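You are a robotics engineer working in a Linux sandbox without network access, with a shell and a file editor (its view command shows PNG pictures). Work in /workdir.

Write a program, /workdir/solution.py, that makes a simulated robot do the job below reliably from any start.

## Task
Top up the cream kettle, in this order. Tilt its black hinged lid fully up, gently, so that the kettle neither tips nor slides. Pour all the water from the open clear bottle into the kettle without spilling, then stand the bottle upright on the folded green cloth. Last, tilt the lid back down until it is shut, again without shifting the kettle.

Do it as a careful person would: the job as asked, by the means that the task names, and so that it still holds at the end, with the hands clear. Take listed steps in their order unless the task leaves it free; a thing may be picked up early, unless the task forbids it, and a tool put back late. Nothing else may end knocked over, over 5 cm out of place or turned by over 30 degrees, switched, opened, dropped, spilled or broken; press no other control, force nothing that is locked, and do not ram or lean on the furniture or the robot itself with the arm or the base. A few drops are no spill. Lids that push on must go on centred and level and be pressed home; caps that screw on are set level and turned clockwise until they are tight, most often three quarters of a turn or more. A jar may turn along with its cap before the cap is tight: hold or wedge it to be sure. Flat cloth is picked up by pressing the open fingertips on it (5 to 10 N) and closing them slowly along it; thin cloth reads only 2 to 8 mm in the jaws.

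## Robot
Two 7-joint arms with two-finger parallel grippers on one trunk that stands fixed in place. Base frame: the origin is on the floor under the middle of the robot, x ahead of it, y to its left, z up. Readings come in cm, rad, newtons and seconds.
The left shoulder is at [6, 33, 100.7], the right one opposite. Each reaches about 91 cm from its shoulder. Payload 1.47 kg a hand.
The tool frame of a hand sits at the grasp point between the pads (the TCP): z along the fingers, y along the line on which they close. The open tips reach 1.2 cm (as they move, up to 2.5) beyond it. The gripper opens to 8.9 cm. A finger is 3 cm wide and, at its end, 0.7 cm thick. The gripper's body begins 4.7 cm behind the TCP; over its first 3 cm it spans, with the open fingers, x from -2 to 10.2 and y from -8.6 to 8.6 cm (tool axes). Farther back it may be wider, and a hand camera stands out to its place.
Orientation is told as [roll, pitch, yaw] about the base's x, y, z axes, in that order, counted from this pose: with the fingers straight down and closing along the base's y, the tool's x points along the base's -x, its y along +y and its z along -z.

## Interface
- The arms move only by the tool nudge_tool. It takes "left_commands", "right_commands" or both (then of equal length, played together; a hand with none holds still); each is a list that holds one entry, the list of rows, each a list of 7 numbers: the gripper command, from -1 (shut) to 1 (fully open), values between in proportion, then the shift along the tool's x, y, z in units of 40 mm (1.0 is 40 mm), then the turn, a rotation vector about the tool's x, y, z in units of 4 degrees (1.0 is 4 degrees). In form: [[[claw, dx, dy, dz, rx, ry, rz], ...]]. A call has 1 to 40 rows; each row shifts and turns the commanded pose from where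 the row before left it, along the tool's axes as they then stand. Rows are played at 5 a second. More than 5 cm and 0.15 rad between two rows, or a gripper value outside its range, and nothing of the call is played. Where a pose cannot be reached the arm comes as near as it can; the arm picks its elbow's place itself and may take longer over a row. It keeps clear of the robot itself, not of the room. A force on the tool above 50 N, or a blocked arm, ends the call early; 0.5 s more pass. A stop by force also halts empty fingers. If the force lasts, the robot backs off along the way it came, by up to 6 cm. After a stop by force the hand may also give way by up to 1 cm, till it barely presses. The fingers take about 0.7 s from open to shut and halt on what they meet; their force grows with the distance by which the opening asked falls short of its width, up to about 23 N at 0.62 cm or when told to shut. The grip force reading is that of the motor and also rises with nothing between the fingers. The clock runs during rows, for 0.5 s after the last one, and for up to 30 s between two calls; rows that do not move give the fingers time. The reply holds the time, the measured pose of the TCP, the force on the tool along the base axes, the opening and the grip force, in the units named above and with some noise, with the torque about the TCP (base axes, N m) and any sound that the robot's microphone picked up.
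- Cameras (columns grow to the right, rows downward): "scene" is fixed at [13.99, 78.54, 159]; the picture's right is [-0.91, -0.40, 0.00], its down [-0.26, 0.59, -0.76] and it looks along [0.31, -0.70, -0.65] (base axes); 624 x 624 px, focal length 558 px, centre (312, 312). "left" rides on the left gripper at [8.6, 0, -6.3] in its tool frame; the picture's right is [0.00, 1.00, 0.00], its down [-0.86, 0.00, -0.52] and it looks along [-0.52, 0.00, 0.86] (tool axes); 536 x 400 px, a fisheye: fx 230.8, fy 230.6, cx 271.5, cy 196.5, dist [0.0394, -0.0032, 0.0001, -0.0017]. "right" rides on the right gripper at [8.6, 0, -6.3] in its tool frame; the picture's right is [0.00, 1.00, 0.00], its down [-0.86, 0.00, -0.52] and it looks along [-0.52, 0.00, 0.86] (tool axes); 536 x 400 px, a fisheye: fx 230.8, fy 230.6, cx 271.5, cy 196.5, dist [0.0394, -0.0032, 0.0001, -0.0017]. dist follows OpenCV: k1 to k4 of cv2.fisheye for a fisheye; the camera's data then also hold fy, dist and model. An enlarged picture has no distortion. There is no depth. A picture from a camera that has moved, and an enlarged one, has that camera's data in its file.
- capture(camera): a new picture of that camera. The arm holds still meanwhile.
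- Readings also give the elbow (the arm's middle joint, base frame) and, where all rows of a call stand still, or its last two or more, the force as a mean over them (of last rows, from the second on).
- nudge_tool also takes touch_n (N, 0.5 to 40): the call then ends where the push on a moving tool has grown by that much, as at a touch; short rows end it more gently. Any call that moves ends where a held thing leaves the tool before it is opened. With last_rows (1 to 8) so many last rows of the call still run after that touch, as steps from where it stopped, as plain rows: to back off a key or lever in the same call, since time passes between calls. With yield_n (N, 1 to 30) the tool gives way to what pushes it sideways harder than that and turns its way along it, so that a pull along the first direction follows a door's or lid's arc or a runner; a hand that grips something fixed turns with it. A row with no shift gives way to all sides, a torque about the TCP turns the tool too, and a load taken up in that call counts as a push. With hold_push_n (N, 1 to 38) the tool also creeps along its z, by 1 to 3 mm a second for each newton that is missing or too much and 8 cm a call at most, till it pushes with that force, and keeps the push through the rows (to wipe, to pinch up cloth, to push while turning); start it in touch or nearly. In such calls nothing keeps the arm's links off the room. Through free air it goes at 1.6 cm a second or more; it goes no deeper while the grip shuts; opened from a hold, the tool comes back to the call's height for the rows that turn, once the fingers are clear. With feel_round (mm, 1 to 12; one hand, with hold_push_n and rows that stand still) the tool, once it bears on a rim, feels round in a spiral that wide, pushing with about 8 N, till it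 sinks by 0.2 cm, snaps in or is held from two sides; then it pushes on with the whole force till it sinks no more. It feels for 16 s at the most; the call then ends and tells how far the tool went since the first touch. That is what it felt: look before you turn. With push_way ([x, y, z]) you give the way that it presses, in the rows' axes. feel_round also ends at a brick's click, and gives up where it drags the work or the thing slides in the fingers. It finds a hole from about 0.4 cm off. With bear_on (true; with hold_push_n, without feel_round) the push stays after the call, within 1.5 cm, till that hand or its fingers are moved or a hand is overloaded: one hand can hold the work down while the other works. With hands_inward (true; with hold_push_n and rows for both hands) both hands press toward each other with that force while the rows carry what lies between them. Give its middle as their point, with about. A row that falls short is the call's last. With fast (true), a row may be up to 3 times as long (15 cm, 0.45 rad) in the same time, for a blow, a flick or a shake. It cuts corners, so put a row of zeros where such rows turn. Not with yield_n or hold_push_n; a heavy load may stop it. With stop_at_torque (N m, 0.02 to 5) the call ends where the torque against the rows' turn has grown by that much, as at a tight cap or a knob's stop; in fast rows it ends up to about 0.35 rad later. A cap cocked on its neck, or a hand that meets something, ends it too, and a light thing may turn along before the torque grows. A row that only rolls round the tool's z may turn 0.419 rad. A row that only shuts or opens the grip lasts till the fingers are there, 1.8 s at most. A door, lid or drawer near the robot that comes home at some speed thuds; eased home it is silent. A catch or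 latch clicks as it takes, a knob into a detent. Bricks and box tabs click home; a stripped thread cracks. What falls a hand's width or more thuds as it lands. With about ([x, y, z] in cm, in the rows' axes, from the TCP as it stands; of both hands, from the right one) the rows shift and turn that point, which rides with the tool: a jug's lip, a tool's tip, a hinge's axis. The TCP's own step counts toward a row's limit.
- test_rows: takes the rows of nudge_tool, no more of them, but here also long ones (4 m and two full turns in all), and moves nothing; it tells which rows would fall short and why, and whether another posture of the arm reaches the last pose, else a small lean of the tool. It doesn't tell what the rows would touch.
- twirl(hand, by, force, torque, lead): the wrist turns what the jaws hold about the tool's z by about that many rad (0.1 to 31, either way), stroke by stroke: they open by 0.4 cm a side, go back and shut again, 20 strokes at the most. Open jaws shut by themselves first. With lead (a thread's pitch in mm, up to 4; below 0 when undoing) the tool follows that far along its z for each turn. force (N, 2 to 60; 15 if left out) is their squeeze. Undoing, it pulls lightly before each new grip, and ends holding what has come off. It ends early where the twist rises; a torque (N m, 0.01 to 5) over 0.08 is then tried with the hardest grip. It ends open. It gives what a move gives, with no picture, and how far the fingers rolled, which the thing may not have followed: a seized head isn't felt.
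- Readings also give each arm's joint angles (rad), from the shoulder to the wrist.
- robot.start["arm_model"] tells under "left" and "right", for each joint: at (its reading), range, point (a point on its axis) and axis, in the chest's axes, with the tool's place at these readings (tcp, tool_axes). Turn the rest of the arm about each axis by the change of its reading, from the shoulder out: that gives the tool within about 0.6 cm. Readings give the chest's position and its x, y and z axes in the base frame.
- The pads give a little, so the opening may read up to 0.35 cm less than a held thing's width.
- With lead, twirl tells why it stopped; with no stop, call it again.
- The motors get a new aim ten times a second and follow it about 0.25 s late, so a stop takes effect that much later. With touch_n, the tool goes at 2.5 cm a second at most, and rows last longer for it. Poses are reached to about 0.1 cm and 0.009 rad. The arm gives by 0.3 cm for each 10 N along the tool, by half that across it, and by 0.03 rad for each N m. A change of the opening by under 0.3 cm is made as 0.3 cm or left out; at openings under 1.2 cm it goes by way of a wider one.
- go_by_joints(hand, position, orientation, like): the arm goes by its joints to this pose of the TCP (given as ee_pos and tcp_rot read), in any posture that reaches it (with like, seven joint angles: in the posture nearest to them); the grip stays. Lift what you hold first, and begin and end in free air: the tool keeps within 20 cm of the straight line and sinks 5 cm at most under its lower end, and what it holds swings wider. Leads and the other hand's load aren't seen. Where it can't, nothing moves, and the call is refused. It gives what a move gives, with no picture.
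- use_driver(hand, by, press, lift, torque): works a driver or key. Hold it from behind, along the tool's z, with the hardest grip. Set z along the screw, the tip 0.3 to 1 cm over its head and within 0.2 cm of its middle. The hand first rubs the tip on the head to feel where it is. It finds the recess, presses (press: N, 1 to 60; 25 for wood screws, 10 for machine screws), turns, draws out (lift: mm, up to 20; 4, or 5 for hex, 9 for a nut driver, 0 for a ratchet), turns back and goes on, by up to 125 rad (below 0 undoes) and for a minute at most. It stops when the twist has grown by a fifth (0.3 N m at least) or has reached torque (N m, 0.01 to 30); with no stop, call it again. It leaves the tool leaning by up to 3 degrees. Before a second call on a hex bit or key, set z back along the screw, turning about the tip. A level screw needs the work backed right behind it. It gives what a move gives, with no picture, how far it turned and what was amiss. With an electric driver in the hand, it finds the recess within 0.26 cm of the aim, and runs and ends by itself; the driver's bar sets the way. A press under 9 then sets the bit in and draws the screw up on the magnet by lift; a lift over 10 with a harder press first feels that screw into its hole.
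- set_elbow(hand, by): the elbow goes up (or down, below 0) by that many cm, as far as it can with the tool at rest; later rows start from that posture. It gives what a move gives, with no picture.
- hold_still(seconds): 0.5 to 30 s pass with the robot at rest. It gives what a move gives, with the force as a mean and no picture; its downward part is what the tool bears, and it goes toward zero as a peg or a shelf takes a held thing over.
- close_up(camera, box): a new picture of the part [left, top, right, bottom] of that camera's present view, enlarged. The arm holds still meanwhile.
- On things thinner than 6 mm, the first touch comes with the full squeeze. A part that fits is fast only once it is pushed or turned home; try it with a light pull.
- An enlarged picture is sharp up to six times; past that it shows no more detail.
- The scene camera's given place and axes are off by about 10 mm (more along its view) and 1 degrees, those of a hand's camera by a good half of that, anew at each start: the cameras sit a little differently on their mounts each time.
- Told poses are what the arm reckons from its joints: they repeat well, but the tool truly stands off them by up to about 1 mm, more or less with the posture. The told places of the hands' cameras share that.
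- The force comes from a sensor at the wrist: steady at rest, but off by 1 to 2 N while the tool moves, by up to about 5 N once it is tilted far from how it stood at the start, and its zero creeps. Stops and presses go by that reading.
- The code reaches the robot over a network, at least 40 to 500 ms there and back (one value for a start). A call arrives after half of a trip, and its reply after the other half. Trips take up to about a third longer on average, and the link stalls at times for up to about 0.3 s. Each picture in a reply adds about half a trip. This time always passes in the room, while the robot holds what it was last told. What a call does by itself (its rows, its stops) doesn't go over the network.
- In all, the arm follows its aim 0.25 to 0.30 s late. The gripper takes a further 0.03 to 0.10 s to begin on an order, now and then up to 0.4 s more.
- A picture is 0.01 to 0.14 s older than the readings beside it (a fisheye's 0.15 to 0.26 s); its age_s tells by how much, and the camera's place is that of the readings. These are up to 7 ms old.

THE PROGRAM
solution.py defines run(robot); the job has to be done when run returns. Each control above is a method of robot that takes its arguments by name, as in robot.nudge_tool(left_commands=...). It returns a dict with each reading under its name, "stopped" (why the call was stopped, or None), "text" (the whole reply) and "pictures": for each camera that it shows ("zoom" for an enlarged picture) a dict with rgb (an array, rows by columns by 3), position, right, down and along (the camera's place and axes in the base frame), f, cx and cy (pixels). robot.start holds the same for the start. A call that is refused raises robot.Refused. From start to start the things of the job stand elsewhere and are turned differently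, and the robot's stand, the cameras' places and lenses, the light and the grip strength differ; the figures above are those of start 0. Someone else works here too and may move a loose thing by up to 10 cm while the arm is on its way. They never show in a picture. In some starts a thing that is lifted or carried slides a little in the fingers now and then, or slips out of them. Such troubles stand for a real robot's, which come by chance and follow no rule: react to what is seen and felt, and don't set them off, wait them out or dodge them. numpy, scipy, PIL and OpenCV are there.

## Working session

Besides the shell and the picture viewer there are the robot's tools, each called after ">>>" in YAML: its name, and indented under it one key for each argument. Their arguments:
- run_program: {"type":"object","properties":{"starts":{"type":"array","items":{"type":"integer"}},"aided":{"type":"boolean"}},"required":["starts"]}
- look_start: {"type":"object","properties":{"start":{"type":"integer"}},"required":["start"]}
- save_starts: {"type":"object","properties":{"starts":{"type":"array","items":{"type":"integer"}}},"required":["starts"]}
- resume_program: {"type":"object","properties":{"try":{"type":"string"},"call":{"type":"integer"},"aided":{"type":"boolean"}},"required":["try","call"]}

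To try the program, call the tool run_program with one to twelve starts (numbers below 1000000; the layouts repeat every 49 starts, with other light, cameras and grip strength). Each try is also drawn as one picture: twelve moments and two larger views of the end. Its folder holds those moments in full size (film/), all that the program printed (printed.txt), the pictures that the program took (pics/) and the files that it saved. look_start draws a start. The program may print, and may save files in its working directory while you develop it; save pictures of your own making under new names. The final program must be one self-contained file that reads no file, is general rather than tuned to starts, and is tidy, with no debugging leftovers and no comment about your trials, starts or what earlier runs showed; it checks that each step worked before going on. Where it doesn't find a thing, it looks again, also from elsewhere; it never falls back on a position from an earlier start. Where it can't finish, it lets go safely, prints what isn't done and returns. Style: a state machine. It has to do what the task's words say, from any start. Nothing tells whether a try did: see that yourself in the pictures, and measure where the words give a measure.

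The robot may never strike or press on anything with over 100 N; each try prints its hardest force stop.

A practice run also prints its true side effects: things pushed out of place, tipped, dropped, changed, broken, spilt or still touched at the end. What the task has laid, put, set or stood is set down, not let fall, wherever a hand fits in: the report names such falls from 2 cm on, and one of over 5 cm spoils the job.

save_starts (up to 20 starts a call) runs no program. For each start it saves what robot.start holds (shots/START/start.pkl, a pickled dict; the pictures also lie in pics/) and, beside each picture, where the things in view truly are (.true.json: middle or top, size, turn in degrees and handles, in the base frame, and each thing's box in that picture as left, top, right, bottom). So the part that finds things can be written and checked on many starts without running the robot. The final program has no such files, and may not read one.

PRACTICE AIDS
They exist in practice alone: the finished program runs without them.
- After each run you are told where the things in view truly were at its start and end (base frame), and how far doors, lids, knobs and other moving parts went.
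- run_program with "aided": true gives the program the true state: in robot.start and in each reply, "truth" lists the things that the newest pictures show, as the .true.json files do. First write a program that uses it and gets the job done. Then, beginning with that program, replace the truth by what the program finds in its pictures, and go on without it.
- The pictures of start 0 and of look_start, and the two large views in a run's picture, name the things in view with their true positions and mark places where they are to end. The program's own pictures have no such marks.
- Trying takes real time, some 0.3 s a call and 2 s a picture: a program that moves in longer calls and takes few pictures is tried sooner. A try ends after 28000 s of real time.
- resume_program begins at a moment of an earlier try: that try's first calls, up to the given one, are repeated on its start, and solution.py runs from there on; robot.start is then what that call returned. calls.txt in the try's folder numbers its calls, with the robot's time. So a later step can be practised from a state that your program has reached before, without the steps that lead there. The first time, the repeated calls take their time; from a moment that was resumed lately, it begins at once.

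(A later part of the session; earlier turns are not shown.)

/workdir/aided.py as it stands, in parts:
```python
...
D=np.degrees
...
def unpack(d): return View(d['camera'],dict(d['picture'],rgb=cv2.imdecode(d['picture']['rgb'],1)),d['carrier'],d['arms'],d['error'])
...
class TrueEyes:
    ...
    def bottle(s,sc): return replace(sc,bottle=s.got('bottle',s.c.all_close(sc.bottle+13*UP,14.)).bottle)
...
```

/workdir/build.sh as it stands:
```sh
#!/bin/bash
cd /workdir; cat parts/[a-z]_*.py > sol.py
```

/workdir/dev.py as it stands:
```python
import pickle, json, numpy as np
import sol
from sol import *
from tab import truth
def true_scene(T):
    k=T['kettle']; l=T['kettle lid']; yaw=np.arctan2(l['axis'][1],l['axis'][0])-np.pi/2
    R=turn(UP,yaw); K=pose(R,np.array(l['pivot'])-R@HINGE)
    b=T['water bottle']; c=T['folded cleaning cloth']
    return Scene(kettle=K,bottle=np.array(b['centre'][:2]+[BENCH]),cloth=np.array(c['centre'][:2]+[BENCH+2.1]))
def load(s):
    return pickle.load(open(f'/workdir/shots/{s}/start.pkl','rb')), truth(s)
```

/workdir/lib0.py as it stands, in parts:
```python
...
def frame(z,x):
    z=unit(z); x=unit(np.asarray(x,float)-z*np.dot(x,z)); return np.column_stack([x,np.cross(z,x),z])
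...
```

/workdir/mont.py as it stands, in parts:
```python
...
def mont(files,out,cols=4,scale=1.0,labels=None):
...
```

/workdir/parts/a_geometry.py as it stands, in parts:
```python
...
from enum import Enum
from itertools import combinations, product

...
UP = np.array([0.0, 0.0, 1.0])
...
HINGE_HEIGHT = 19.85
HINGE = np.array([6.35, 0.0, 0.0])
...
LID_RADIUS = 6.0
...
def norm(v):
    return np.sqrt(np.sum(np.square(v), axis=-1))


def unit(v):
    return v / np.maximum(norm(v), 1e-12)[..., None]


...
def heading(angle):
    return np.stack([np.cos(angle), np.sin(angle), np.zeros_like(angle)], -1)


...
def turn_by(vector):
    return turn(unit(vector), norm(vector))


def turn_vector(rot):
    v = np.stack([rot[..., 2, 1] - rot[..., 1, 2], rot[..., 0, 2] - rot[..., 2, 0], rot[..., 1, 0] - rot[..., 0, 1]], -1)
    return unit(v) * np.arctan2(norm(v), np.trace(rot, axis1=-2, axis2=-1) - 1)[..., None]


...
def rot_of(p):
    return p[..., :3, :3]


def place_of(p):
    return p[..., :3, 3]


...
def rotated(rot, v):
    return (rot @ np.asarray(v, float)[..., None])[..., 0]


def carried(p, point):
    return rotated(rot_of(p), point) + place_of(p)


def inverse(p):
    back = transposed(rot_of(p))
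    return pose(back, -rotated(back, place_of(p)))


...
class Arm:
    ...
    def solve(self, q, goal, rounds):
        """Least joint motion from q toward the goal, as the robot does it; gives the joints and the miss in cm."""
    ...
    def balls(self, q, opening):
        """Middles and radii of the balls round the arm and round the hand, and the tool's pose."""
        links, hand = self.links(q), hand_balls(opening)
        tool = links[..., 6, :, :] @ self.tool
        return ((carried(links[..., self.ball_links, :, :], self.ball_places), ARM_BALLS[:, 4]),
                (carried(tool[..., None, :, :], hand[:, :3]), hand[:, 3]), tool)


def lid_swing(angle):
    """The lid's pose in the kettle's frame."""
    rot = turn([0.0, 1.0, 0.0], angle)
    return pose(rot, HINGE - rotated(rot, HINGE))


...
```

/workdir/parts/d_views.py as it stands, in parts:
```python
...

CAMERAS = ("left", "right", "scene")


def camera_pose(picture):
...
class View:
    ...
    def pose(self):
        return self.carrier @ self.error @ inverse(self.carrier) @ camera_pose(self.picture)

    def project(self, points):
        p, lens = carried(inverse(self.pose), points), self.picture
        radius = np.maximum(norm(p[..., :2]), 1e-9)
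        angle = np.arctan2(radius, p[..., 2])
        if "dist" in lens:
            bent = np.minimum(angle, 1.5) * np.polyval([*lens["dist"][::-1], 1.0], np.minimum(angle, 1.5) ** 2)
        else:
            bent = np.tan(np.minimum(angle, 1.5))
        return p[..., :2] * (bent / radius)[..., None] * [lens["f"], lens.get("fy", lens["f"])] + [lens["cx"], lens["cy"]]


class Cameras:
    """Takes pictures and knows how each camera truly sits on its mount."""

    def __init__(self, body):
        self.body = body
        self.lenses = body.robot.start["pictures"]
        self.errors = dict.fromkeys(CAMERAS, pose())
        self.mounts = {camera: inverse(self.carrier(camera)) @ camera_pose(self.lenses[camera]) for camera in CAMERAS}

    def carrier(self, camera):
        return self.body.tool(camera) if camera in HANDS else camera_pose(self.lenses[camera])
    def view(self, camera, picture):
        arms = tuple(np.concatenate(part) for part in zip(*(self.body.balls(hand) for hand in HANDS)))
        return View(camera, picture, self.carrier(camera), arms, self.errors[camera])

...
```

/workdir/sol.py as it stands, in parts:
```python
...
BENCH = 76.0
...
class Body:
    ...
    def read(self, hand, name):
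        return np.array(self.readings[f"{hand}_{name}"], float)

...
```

```bash
cd /workdir; grep "  held" runs/024_start1/printed.txt runs/024_start6/printed.txt | cut -d: -f2; cat > show.py <<'E'
from aided import *; from mont import mont; import sys,glob
def looks(n): 
    n=str(n); L=pickle.load(open((glob.glob(f'/workdir/runs/{int(n):03d}_*/looks.pkl')[0] if n.isdigit() else f'/workdir/runs/{n}/looks.pkl'),'rb'))
    for l in L: l['views']=[unpack(v) for v in l['views']]
    return L
if __name__=='__main__':
    L=looks(sys.argv[1]); print([(i,l['kind'][:4]) for i,l in enumerate(L)])
    V=[(i,v) for i in map(int,sys.argv[3:]) for v in L[i]['views']]
    mont([v.picture['rgb'][...,::-1] for i,v in V],'view/a.png',int(3/float(sys.argv[2])),float(sys.argv[2]),[f'{i} {v.camera}' for i,v in V])
E
python - <<'E'
p='/workdir/parts/d_views.py'; s=open(p).read()
s=s.replace('''

class Cameras:''','''
    def sample(self, image, points):
        """The values of an image of this view at the points, and which of the points it covers."""
        spots, (height, width) = self.project(points), image.shape[:2]
        covered = np.all((spots > 1) & (spots < [width - 2, height - 2]), -1)
        if "dist" in self.picture:
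            covered &= norm(spots - [self.picture["cx"], self.picture["cy"]]) < FISHEYE_REACH * self.picture["f"]
        grid = np.clip(spots, -9, 2000).astype(np.float32).reshape(-1, spots.shape[-2], 2)
        values = cv2.remap(image, grid, None, cv2.INTER_LINEAR, borderMode=cv2.BORDER_REPLICATE)
        return values.reshape(covered.shape + image.shape[2:]), covered

    def hidden_by(self, balls, points):
        """Which of the points lie behind any of the balls."""
        eye = place_of(self.pose)
        middles, sights = balls[0] - eye, points - eye
        along = unit(sights) @ middles.T
        near = (along > 2.0) & (along < norm(sights)[..., None])
        return (near & (np.sum(middles ** 2, -1) - along ** 2 < balls[1] ** 2)).any(-1)


class Cameras:''')
s=s.replace('''CAMERAS = ("left", "right", "scene")
''','''CAMERAS = ("left", "right", "scene")
FISHEYE_REACH = 1.1
''')
open(p,'w').write(s)
E
cat > parts/e_mounts.py <<'E'


# ------------------------------------------------------------------------------------------------
# How the cameras sit on their mounts: the stains on the bench must lie alike in all pictures
# ------------------------------------------------------------------------------------------------

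MAP_STEP = 0.25
BENCH_MAP = np.stack(np.broadcast_arrays(np.arange(42, 112, MAP_STEP)[:, None], np.arange(-70, 70, MAP_STEP), BENCH), -1)
PATCH = 36
# The usual error of a mount: its shift in cm, then its turn in rad.
MOUNT_DOUBT = np.repeat([[0.45, 0.008], [0.45, 0.008], [1.0, 0.015]], 3, axis=1)


def bench_grain(view):
    """The bench's grain as seen from straight above; not a number where the view doesn't show it."""
    grey, covered = view.sample(view.picture["rgb"].mean(-1, dtype=np.float32), BENCH_MAP)
    grey = np.log(grey + 10)
    grain = cv2.GaussianBlur(grey, (0, 0), 1.0) - cv2.GaussianBlur(grey, (0, 0), 5.0)
    return np.where(covered, np.tanh(grain / 0.08), np.nan).astype(np.float32)


def peak(values):
    """Where between its neighbours the middle one of three values peaks."""
    return 0.5 * (values[0] - values[2]) / min(values[0] - 2 * values[1] + values[2], -1e-9)


def matches(grain_a, grain_b, reach):
    """Places on the bench as the first picture has them, and as the second has them."""
    found = []
    for i, j in product(*(range(reach, size - PATCH - reach, 24) for size in grain_a.shape)):
        patch = grain_a[i:i + PATCH, j:j + PATCH]
        window = grain_b[i - reach:i + PATCH + reach, j - reach:j + PATCH + reach]
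        if np.isnan(patch.sum() + window.sum()):
            continue
        likeness = cv2.matchTemplate(window, patch, cv2.TM_CCOEFF_NORMED)
        a, b = np.unravel_index(likeness.argmax(), likeness.shape)
        if likeness[a, b] > 0.6 and 0 < min(a, b) and max(a, b) < 2 * reach:
            shift = [a - reach + peak(likeness[a - 1:a + 2, b]), b - reach + peak(likeness[a, b - 1:b + 2]), 0.0]
            place = BENCH_MAP[i + PATCH // 2, j + PATCH // 2]
            found.append((place, place + MAP_STEP * np.array(shift)))
    return np.reshape(found, (-1, 2, 3))


def mount_errors(views):
    """The error of each camera's mount, and how many places on the bench then agree in its pictures."""
    def errors_of(x):
        parts = x.reshape(3, 6) * MOUNT_DOUBT
        return {camera: pose(turn_by(part[3:]), part[:3]) for camera, part in zip(CAMERAS, parts)}

    def placed(x):
        errors = errors_of(x)
        return [replace(view, error=errors[view.camera]) for view in views]

    def misfits(x):
        poses = np.array([view.pose for view in placed(x)])[pairs]
        sights = rotated(rot_of(poses), rays)
        ranges = (BENCH - poses[..., 2, 3]) / sights[..., 2]
        places = place_of(poses) + ranges[..., None] * sights
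        return (places[:, 0] - places[:, 1])[:, :2] / (0.0008 * norm(ranges / sights[..., 2]))[:, None]

    x = np.zeros(18)
    for reach, scales in ((18, (8.0, 3.0, 1.5)), (6, (1.5, 1.0)), (3, (1.0,))):
        now = placed(x)
        grains, poses = [bench_grain(view) for view in now], np.array([view.pose for view in now])
        found = {pair: matches(grains[pair[0]], grains[pair[1]], reach) for pair in combinations(range(len(views)), 2)}
        pairs = np.repeat(list(found), [len(places) for places in found.values()], axis=0)
        rays = unit(carried(inverse(poses[pairs]), np.concatenate(list(found.values()))))
        for scale in scales:
            x = least_squares(lambda x: np.append(misfits(x), x), x, loss="cauchy", f_scale=scale, max_nfev=12).x
    agreeing = Counter(views[i].camera for i in pairs[norm(misfits(x)) < 2.0].ravel())
    return errors_of(x), agreeing
E
./build.sh; cat > tcal.py <<'E'
from show import *; import time,os
for d in sys.argv[1:]:
    d=os.path.basename(d); L=looks(d); t=time.time(); E,n=mount_errors(L[0]['views']); 
    print(d,round(time.time()-t,1),dict(n))
    for c in CAMERAS: print('  ',c,np.round(place_of(E[c]),2),np.round(D(turn_vector(rot_of(E[c]))),2))
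    V=L[0]['views']
    for drop in ([0,1,2],[3,6],[4,7]):
        E2,n=mount_errors([v for i,v in enumerate(V) if i not in drop]); print('     drop',drop,[ (np.round(norm(place_of(E2[c])-place_of(E[c])),2).item(),np.round(D(norm(turn_vector(rot_of(inverse(E2[c])@E[c])))),2).item()) for c in CAMERAS])
    pickle.dump(E,open(f'runs/{d}/mounts.pkl','wb'))
E
OMP_NUM_THREADS=1 python tcal.py runs/022_start9 runs/024_start1 runs/024_start2
```

```text
    held [-0.06 -0.07  0.08] 0.17 0 
    held [ 0.04 -0.03  0.38] 0.04 1 
    held [-0.15 -0.56  0.87] 31.52 31 
    held [-0.29 -0.84  0.56] 57.12 57 
    held [-0.3  -0.82 -0.57] 119.98 120 
    held [0.89 1.28 1.86] 0.12 4 
    held [0.84 1.28 1.85] 0.13 4 
    held [0.03 0.02 1.67] 0.32 0 
    held [0.13 0.11 1.73] 0.22 0 
    held [ 0.72 -0.65  1.49] 31.54 31 
    held [ 1.11 -1.01  0.95] 57.2 57 
    held [ 1.22 -1.01 -0.91] 119.96 120 
    held [0.23 0.31 2.15] 0.14 2 
    held [0.24 0.3  2.16] 0.04 2 
022_start9 6.7 {'left': 1921, 'right': 1844, 'scene': 1245}
   left [ 0.75 -0.79 -0.44] [-0.44  0.34  0.81]
   right [-0.19 -0.3   0.54] [-0.84 -0.46 -0.22]
   scene [-0.45  0.5   0.45] [-0.72 -0.13  0.76]
     drop [0, 1, 2] [(0.16, 0.1), (0.17, 0.14), (0.34, 0.11)]
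     drop [3, 6] [(0.11, 0.02), (0.09, 0.08), (0.18, 0.06)]
     drop [4, 7] [(0.17, 0.05), (0.26, 0.23), (0.44, 0.14)]
024_start1 6.6 {'left': 2765, 'right': 2492, 'scene': 1667}
   left [ 0.46  0.15 -0.97] [-0.44 -0.38  0.25]
   right [-0.08 -0.51  0.53] [ 0.57 -0.15 -0.04]
   scene [0.3  0.66 0.01] [-0.63 -0.13 -0.55]
     drop [0, 1, 2] [(0.06, 0.05), (0.03, 0.03), (0.12, 0.06)]
     drop [3, 6] [(0.09, 0.02), (0.06, 0.03), (0.14, 0.02)]
     drop [4, 7] [(0.06, 0.12), (0.14, 0.15), (0.26, 0.16)]
024_start2 7.0 {'left': 2000, 'right': 1934, 'scene': 1596}
   left [0.59 0.16 1.12] [ 0.4  -0.12 -0.24]
   right [-0.63  0.05  0.27] [-0.33 -0.25  0.26]
   scene [0.73 0.87 2.84] [ 0.36 -0.52  0.26]
     drop [0, 1, 2] [(0.14, 0.23), (0.1, 0.15), (0.16, 0.19)]
     drop [3, 6] [(0.13, 0.22), (0.23, 0.22), (0.3, 0.19)]
     drop [4, 7] [(0.16, 0.14), (0.26, 0.19), (0.76, 0.33)]
```

```bash
cd /workdir; cat > tcal.py <<'E'
from show import *; import time,os
for d in sys.argv[1:]:
    d=os.path.basename(d); L=looks(d); t=time.time(); E,n=mount_errors(L[0]['views']); 
    print(d,round(time.time()-t,1),dict(n),*[f'{c} {np.round(place_of(E[c]),2)} {np.round(D(turn_vector(rot_of(E[c]))),2)}' for c in CAMERAS])
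    pickle.dump(E,open(f'runs/{d}/mounts.pkl','wb'))
E
export OMP_NUM_THREADS=1; python tcal.py runs/024_start{21,22,3} & python tcal.py runs/024_start{4,40,6}; wait
cat > data.py <<'E'
from show import *
import os
RUNS=[os.path.basename(os.path.dirname(f)) for f in sorted(glob.glob('/workdir/runs/*/mounts.pkl'))]
def cal(d):
    L=looks(d); E=pickle.load(open(f'/workdir/runs/{d}/mounts.pkl','rb'))
    for l in L:
        for v in l['views']: v.error=E[v.camera]
        l['scene']=sc=true_scene(l['truth']); sc.lid=np.radians(l['truth']['kettle lid']['now']); sc.bottle[2]=l['truth']['water bottle']['foot_top_z'][0]
    return L
E
cat > t3.py <<'E'
from data import *
out=[]
for d in RUNS:
    for i,l in enumerate(cal(d)):
        if l['kind']!='kettle' or l['truth']['kettle']['tilt']>0: continue
        K=l['scene'].kettle
        for v in l['views']:
            e=carried(inverse(K),place_of(v.pose)); u=unit(e)
            if v.hidden_by(v.arms,carried(K,np.array([[0,0,0],[10,0,-8],[0,0,-15.],[6,0,8]]))).any(): continue
            out.append((abs(u[1]),d,i,v,K,l['scene'].lid,e))
out.sort(key=lambda o:-o[0])
ims=[];lab=[];seen=set()
for o in out:
    key=(o[1],o[3].camera,o[5]>0.5)
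    if key in seen: continue
    seen.add(key)
    xs,zs=np.meshgrid(np.arange(-10,16,0.04),np.arange(12,-21,-0.04)); P=carried(o[4],np.stack([xs,0*xs,zs],-1))
    im=np.ascontiguousarray(o[3].sample(o[3].picture['rgb'],P)[0][...,::-1]); im=(255*(im/255.)**0.7).astype(np.uint8)
    for x in range(-10,16,2):
        for z in range(-20,12,2): cv2.circle(im,(int((x+10)/0.04),int((12-z)/0.04)),2,(0,0,255) if x%10 or z%10 else (255,255,0),-1)
    ims.append(im); lab.append(f'{o[1]} {o[2]} {o[3].camera} {np.round(o[6])}')
    if len(ims)==6: break
mont(ims,'view/a.png',3,1.0,lab)
E
python t3.py
```

```text
024_start21 7.6 {'left': 1129, 'right': 1387, 'scene': 1002} left [ 0.29  0.22 -0.27] [ 0.37  0.47 -0.45] right [0.39 0.43 0.21] [-0.32  0.22 -0.66] scene [-0.26  0.66  0.16] [ 0.59  0.57 -0.33]
024_start22 7.1 {'left': 1841, 'right': 2029, 'scene': 1034} left [-0.73 -0.24 -0.85] [ 0.5  -0.19  0.22] right [-0.74 -0.54 -0.22] [ 0.08 -0.43 -0.39] scene [-0.32  0.44  0.  ] [-0.42 -0.22 -0.25]
024_start3 7.9 {'left': 2357, 'right': 1389, 'scene': 1348} left [ 0.63 -0.35 -0.06] [-0.88 -0.02  0.43] right [-0.32 -0.85 -1.24] [-0.09  0.11 -0.13] scene [ 0.05  0.51 -1.62] [0.28 0.76 0.11]
024_start4 7.3 {'left': 1474, 'right': 1329, 'scene': 727} left [-0.25  0.03  0.13] [0.78 0.12 0.37] right [-0.03 -0.53  0.51] [-0.1  -0.6   0.01] scene [ 0.14  0.42 -0.75] [-0.76  0.02  0.17]
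024_start40 7.4 {'left': 1457, 'right': 1466, 'scene': 789} left [ 0.18 -0.16  0.02] [-0.35 -0.79  0.13] right [ 0.19 -0.16  0.02] [-0.39 -0.67  0.58] scene [ 0.13 -1.51  1.18] [-0.67 -0.58  1.31]
024_start6 8.0 {'left': 1441, 'right': 2022, 'scene': 1501} left [-0.24  0.81 -0.03] [ 0.1  -0.36 -0.22] right [-0.2  -0.2   0.06] [ 0.22 -0.5  -0.06] scene [ 0.76 -0.88  0.73] [-0.15 -0.13  0.09]
```

View /workdir/view/a.png

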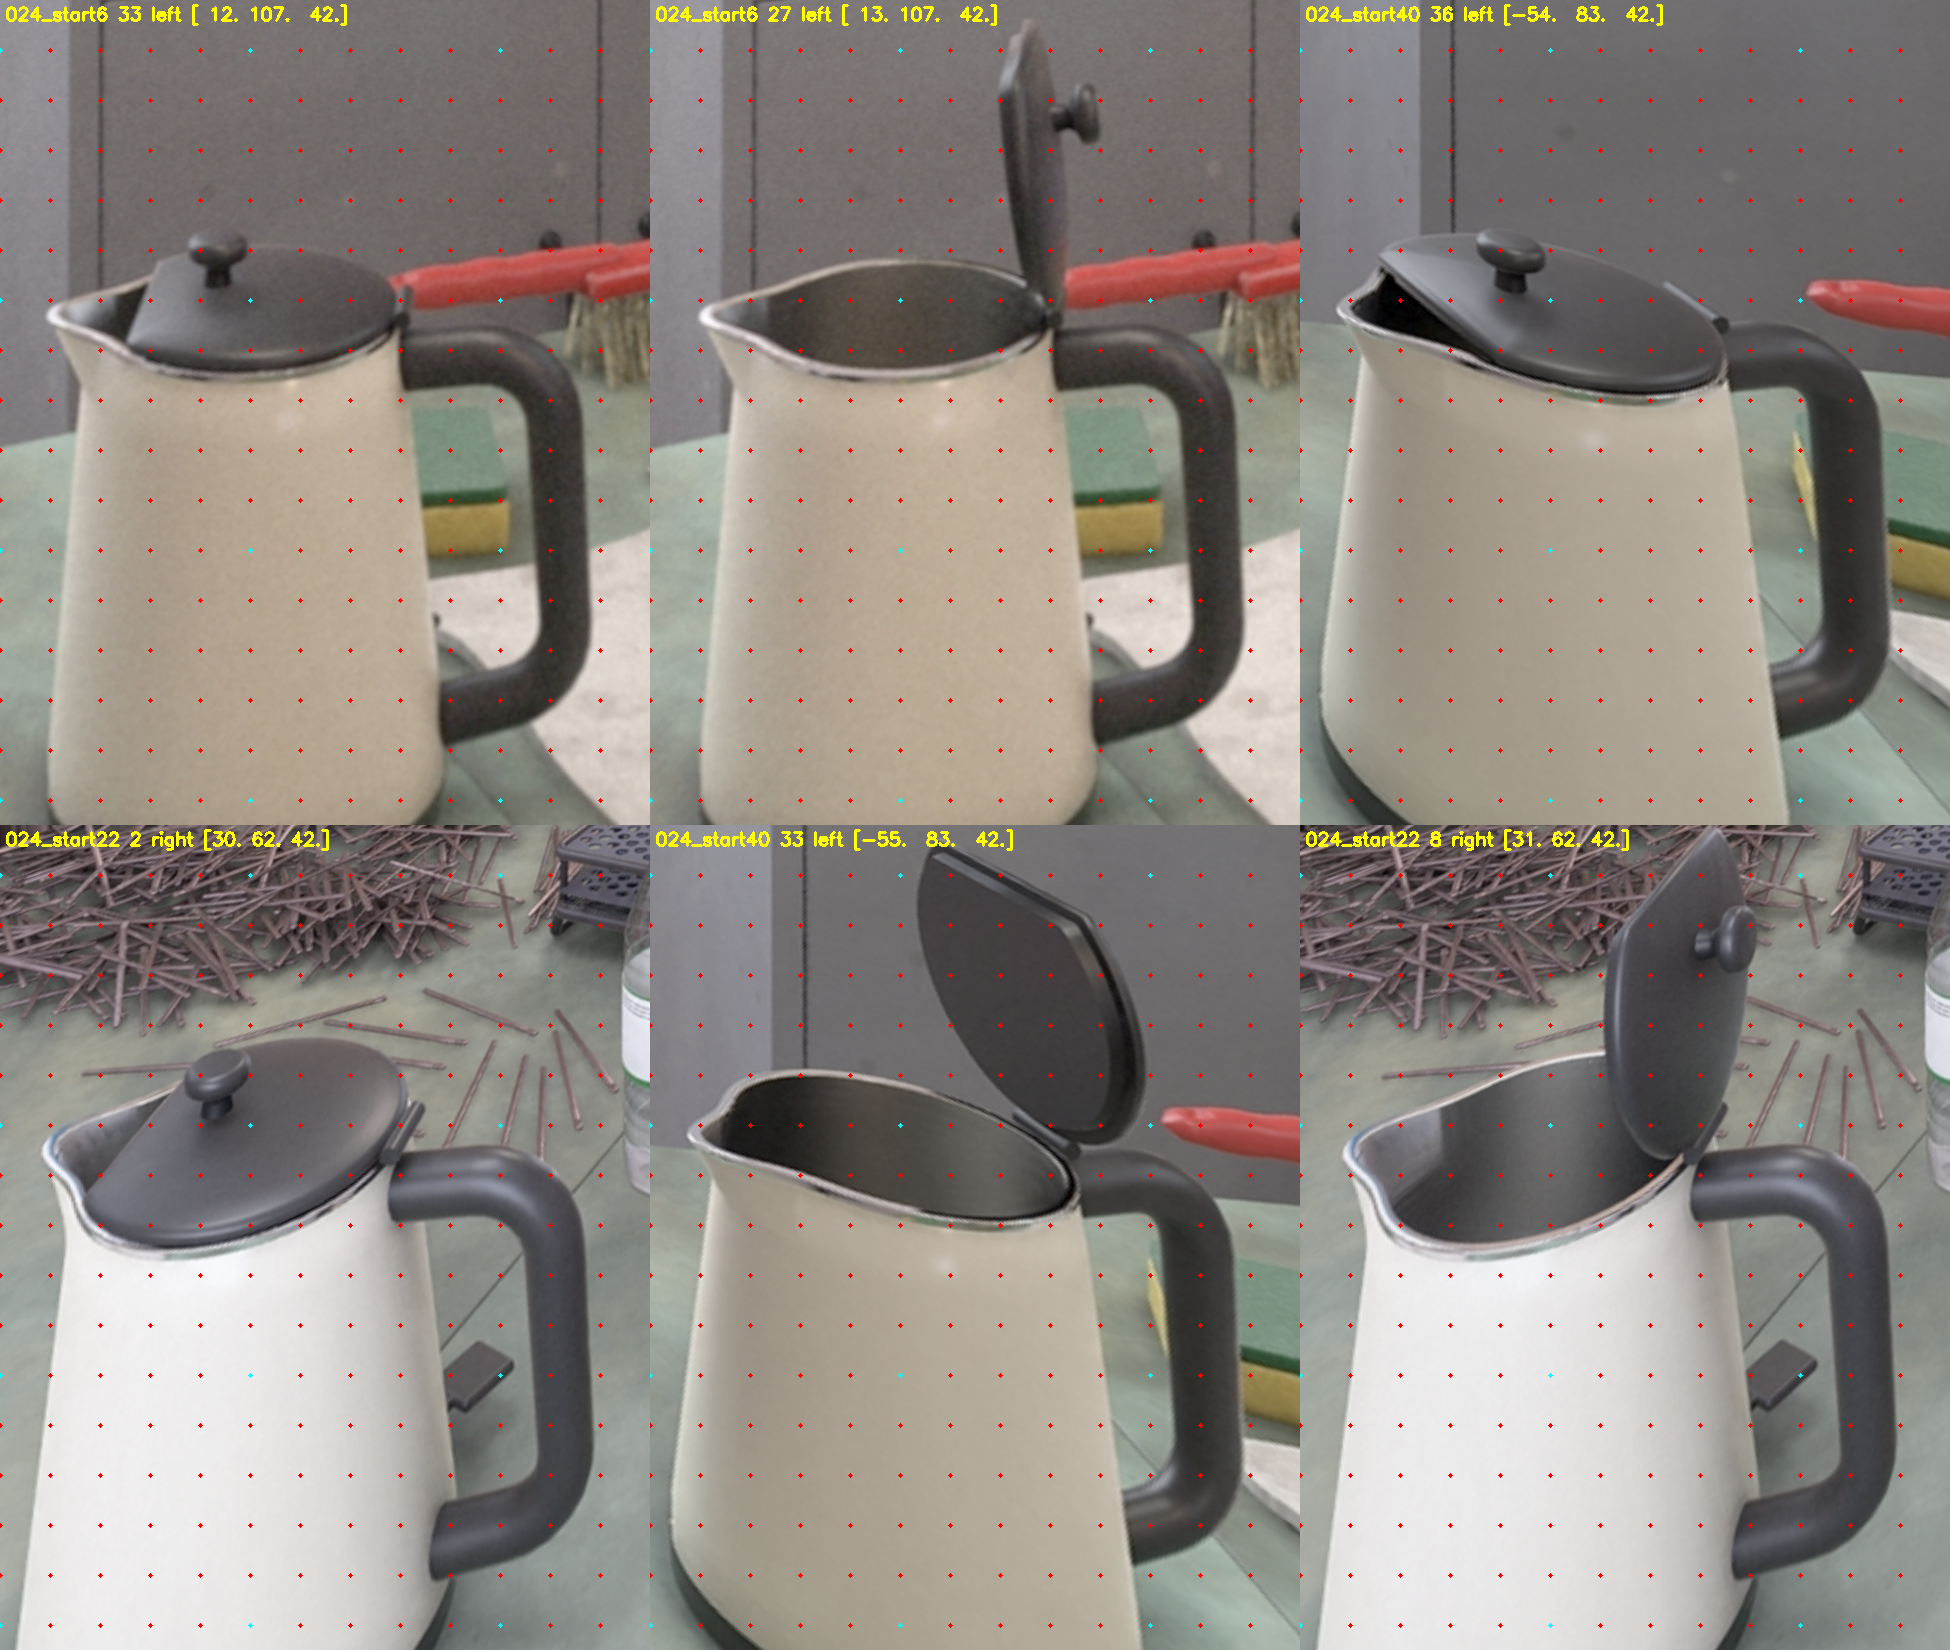

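```bash
cd /workdir; cat > parts/f_kettle.py <<'E'


# ------------------------------------------------------------------------------------------------
# Finding the kettle: first by its light body and dark top, then by fitting its outline to the edges
# ------------------------------------------------------------------------------------------------

# In the kettle's frame. The body: height and radius. The lid: height, radius and chord. The handle's middle line: x and z.
BODY_SHAPE = np.array([(-18.3, 7.65), (-17.0, 7.8), (-15.0, 7.7), (-12.0, 7.38), (-8.0, 6.95), (-4.0, 6.5), (-0.6, 6.1)])
LID_SHAPE = np.array([(-0.75, 5.2, -3.8), (-0.1, 6.0, -4.25), (0.2, 6.0, -4.25), (0.5, 5.2, -4.2), (0.9, 3.0, -3.0), (1.05, 0.5, -0.5)])
HANDLE_LINE = np.array([(7.2, -2.4), (8.6, -2.3), (10.0, -2.3), (11.2, -2.7), (12.0, -3.7), (12.25, -5.2), (12.35, -8.0),
                        (12.5, -11.0), (12.6, -13.4), (12.2, -14.8), (11.2, -15.7), (9.9, -16.2), (8.8, -16.5)])
HANDLE_RADIUS = 1.15
BODY, BAND, HANDLE, LID = range(4)
CIRCLE = heading(np.linspace(0, 2 * np.pi, 72, endpoint=False))


def threaded(line, step):
    """Evenly spaced points along a line, and the line's direction at them."""
    marks = np.append(0.0, np.cumsum(norm(np.diff(line, axis=0))))
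    at = np.arange(step / 2, marks[-1], step)
    before, points, after = (np.column_stack([np.interp(at + by, marks, axis) for axis in line.T]) for by in (-0.2, 0, 0.2))
    return points, unit(after - before)


def rim_of(corners, eye):
    """Points round a convex solid as the eye sees it, and their outward directions."""
    ahead = unit(corners.mean(0) - eye)
    across = unit(np.cross(ahead, [0.3, 0.5, 0.8]))
    flat = (corners - eye) @ np.column_stack([across, np.cross(ahead, across)]) / ((corners - eye) @ ahead)[:, None]
    hull = cv2.convexHull((1000 * flat).astype(np.float32), returnPoints=False).ravel()
    points, along = threaded(corners[np.append(hull, hull[0])], 0.45)
    return points, unit(np.cross(along, points - eye))


def kettle_outline(eye, lid):
    """The edges that an eye sees, in the kettle's frame: their points, outward directions and parts."""
    wall, wall_out = rim_of((CIRCLE[:, None] * BODY_SHAPE[:, 1:] + BODY_SHAPE[:, :1] * UP).reshape(-1, 3), eye)
    plain = (wall[:, 2] > -17.0) & (wall[:, 2] < np.where(wall[:, 0] < -3.0, -5.0, -1.2))
    band = CIRCLE * BODY_SHAPE[0, 1] + BODY_SHAPE[0, 0] * UP
    band_out = unit(np.cross(np.cross(UP, CIRCLE), eye - band))
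    facing = np.sum(CIRCLE * unit(eye - band), -1) > 0.3
    line = np.insert(HANDLE_LINE, 1, 0.0, axis=1)
    core, along = threaded(line, 0.5)
    side = unit(np.cross(along, core - eye))
    plate = CIRCLE[:, None] * LID_SHAPE[:, 1:2] + LID_SHAPE[:, :1] * UP
    plate[..., 0] = np.maximum(plate[..., 0], LID_SHAPE[:, 2])
    pieces = [(BODY, wall[plain], wall_out[plain]), (BAND, band[facing], band_out[facing]),
              (HANDLE, core + HANDLE_RADIUS * side, side), (HANDLE, core - HANDLE_RADIUS * side, -side),
              (LID, *rim_of(carried(lid_swing(lid), plate.reshape(-1, 3)), eye))]
    parts = np.concatenate([np.full(len(points), part) for part, points, _ in pieces])
    points, outward = (np.concatenate([piece[i] for piece in pieces]) for i in (1, 2))

    sights = unit(eye - points)
    path = points[:, None] + sights[:, None] * np.arange(0.8, 22.0, 0.8)[:, None]
    in_body = norm(path[..., :2]) < np.interp(path[..., 2], *BODY_SHAPE.T, right=0.0) - 0.15
    at_lid = carried(inverse(lid_swing(lid)), path)
    in_lid = (norm(at_lid[..., :2]) < LID_RADIUS + 0.3) & (np.abs(at_lid[..., 2]) < 0.8) & (parts != LID)[:, None]
    in_handle = (norm(path[:, ::2, None] - core[::2]) < HANDLE_RADIUS + np.where(parts == HANDLE, -0.2, 0.5)[:, None, None]).any(-1)
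    over_mouth = norm((points - sights * (points[:, 2:] + 0.4) / sights[:, 2:])[:, :2]) < 5.8
    seen = ~(in_body.any(-1) | in_lid.any(-1) | in_handle.any(-1) | over_mouth & (parts == LID))
    return points[seen], outward[seen], parts[seen]


class Edges:
    """The edges that a picture shows near the kettle's outline: across each point of it, their offsets and strengths."""

    def __init__(self, view, kettle, lid, reach):
        eye = carried(inverse(kettle), place_of(view.pose))
        points, outward, parts = kettle_outline(eye, lid)
        step = 0.03
        blur = int(np.ceil(max(0.08, 1.5 * norm(eye) / view.picture["f"]) / step))
        count = int(reach / step)
        across = np.arange(-count - blur, count + blur + 1) * step
        along = unit(np.cross(outward, points - eye)) * np.array([-0.15, 0.0, 0.15])[:, None, None]
        probes = (points + along)[:, :, None] + outward[:, None] * across[:, None]
        colours, covered = view.sample(view.smooth, carried(kettle, probes))
        seen = covered.all((0, 2)) & ~view.hidden_by(view.arms, carried(kettle, points))
        colours = colours.mean(0)
        inner, outer = colours[:, :-2 * blur], colours[:, 2 * blur:]
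        rise = (outer - inner).mean(-1)
        change = np.select([(parts == BODY)[:, None], (parts == BAND)[:, None]], [norm(outer - inner) / 1.7, -rise], rise)
        contrast = np.maximum(change, 0) / ((outer + inner).mean(-1) + 30.0)
        peaks = change == ndimage.maximum_filter1d(change, 2 * blur + 1, axis=1)
        self.offsets = across[blur:-blur]
        self.strengths = (peaks * np.tanh(contrast / 0.09) ** 2)[seen]
        self.points, self.outward, self.parts = points[seen], outward[seen], parts[seen]
        self.doubts = np.full(seen.sum(), 0.04 + 0.002 * norm(eye))
        hinged = np.cross(self.points - HINGE, self.outward)[:, 1] * (self.parts == LID)
        self.levers = np.column_stack([self.outward, np.cross(self.points, self.outward), hinged])


def fit_kettle(views, kettle, lid, reach):
    """Moves the kettle and its lid until the outline lies on edges; also gives the share of each part that does."""
    for widths in (np.geomspace(reach / 2, 0.25, 8), np.geomspace(0.3, 0.12, 6), np.geomspace(0.12, 0.08, 5)):
        edges = [Edges(view, kettle, lid, 2.5 * widths[0]) for view in views]
        strengths, levers, doubts, parts = (np.concatenate([getattr(e, name) for e in edges])
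                                            for name in ("strengths", "levers", "doubts", "parts"))
        offsets, change = edges[0].offsets, np.zeros(7)
        # The kettle stands about level on the bench.
        foot = carried(kettle, -HINGE_HEIGHT * UP)
        rules = np.zeros((7, 7))
        rules[[0, 1, 2, 3, 4, 5, 6], [0, 1, 2, 3, 4, 5, 6]] = 0.5, 0.5, 15.0, 150.0, 150.0, 5.0, 5.0
        wished = np.array([0, 0, BENCH - foot[2], -kettle[2, 1], kettle[2, 0], 0, 0])
        for width in widths:
            shares = strengths * np.exp(-0.5 * ((offsets - (levers @ change)[:, None]) / np.hypot(width, 0.5 * doubts)[:, None]) ** 2)
            found = shares.sum(1)
            weights = found / (found + 0.2) / (doubts + 0.3 * width) ** 2
            aims = shares @ offsets / (found + 1e-9)
            change = np.linalg.solve(levers.T * weights @ levers + rules ** 2, levers.T @ (weights * aims) + rules ** 2 @ wished)
        kettle, lid = kettle @ pose(turn_by(change[3:6]), change[:3]), lid + change[6]
    return kettle, lid, [np.sum(found[parts == part] > 0.2) / max(np.sum(parts == part), 15) for part in (BODY, BAND, HANDLE, LID)]
E
python - <<'E'
p='/workdir/parts/d_views.py'; s=open(p).read()
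s=s.replace('''    def project(self''','''    @cached_property
    def smooth(self):
        return cv2.GaussianBlur(self.picture["rgb"].astype(np.float32), (0, 0), 0.8)

    def project(self''')
open(p,'w').write(s)
p='/workdir/parts/a_geometry.py'; s=open(p).read()
s=s.replace("from itertools","from functools import cached_property\nfrom itertools")
open(p,'w').write(s)
E
./build.sh; cat > tk.py <<'E'
from data import *
def overlay(v,K,lid,scale=1.5):
    im=np.ascontiguousarray(v.picture['rgb'][...,::-1]); im=(255*(im/255.)**0.75).astype(np.uint8); im=cv2.resize(im,None,fx=scale,fy=scale,interpolation=cv2.INTER_CUBIC)
    e=Edges(v,K,lid,0.3)
    for p,o,part,st in zip(e.points,e.outward,e.parts,e.strengths):
        a=(v.project(carried(K,p))+0.5)*scale-0.5
        cv2.circle(im,tuple((a*8).astype(int)),9,[(255,0,0),(255,255,0),(0,255,0),(0,255,255)][part] if st.max()>0.2 else (0,0,255),-1,cv2.LINE_AA,3)
    return im
if __name__=='__main__':
    L=cal(sys.argv[1]); ims=[]
    for i in map(int,sys.argv[2:]):
        l=L[i]; K,lid,q=fit_kettle(l['views'],l['scene'].kettle,l['scene'].lid,1.2); dK=inverse(l['scene'].kettle)@K
        print(i,np.round(place_of(dK),2),np.round(D(turn_vector(rot_of(dK))),1),np.round(D(lid-l['scene'].lid),1),np.round(q,2))
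        ims+=[overlay(v,K,lid,650/v.picture['rgb'].shape[1]) for v in l['views']]
    mont(ims,'view/a.png',3)
E
python - <<'E'
from data import *
print([(i,l['kind'][:3]) for i,l in enumerate(cal('024_start3'))])
E
time python tk.py 024_start3 2 6 8
```

```text
[(0, 'cal'), (1, 'wid'), (2, 'ket'), (3, 'bot'), (4, 'ket'), (5, 'ket'), (6, 'ket'), (7, 'wid'), (8, 'ket'), (9, 'bot'), (10, 'bot'), (11, 'bot'), (12, 'bot'), (13, 'bot'), (14, 'hel'), (15, 'hel'), (16, 'ket'), (17, 'hel'), (18, 'ket'), (19, 'hel'), (20, 'ket'), (21, 'hel'), (22, 'hel'), (23, 'clo'), (24, 'hel'), (25, 'clo'), (26, 'wid'), (27, 'ket'), (28, 'bot'), (29, 'ket'), (30, 'ket'), (31, 'ket'), (32, 'wid'), (33, 'ket'), (34, 'bot')]
2 [-0.1   0.04 -0.16] [ 0.4  0.2 -0.1] -2.2 [0.99 0.64 0.89 0.8 ]
6 [ 0.14  0.19 -0.04] [-0.2  0.5  0.4] -2.7 [0.74 0.54 0.89 0.72]
8 [-0.16  0.12 -0.22] [ 0.2  0.1 -0.5] -1.5 [0.96 0.72 0.85 0.76]
real	0m2.084s
user	0m2.063s
sys	0m0.208s
```

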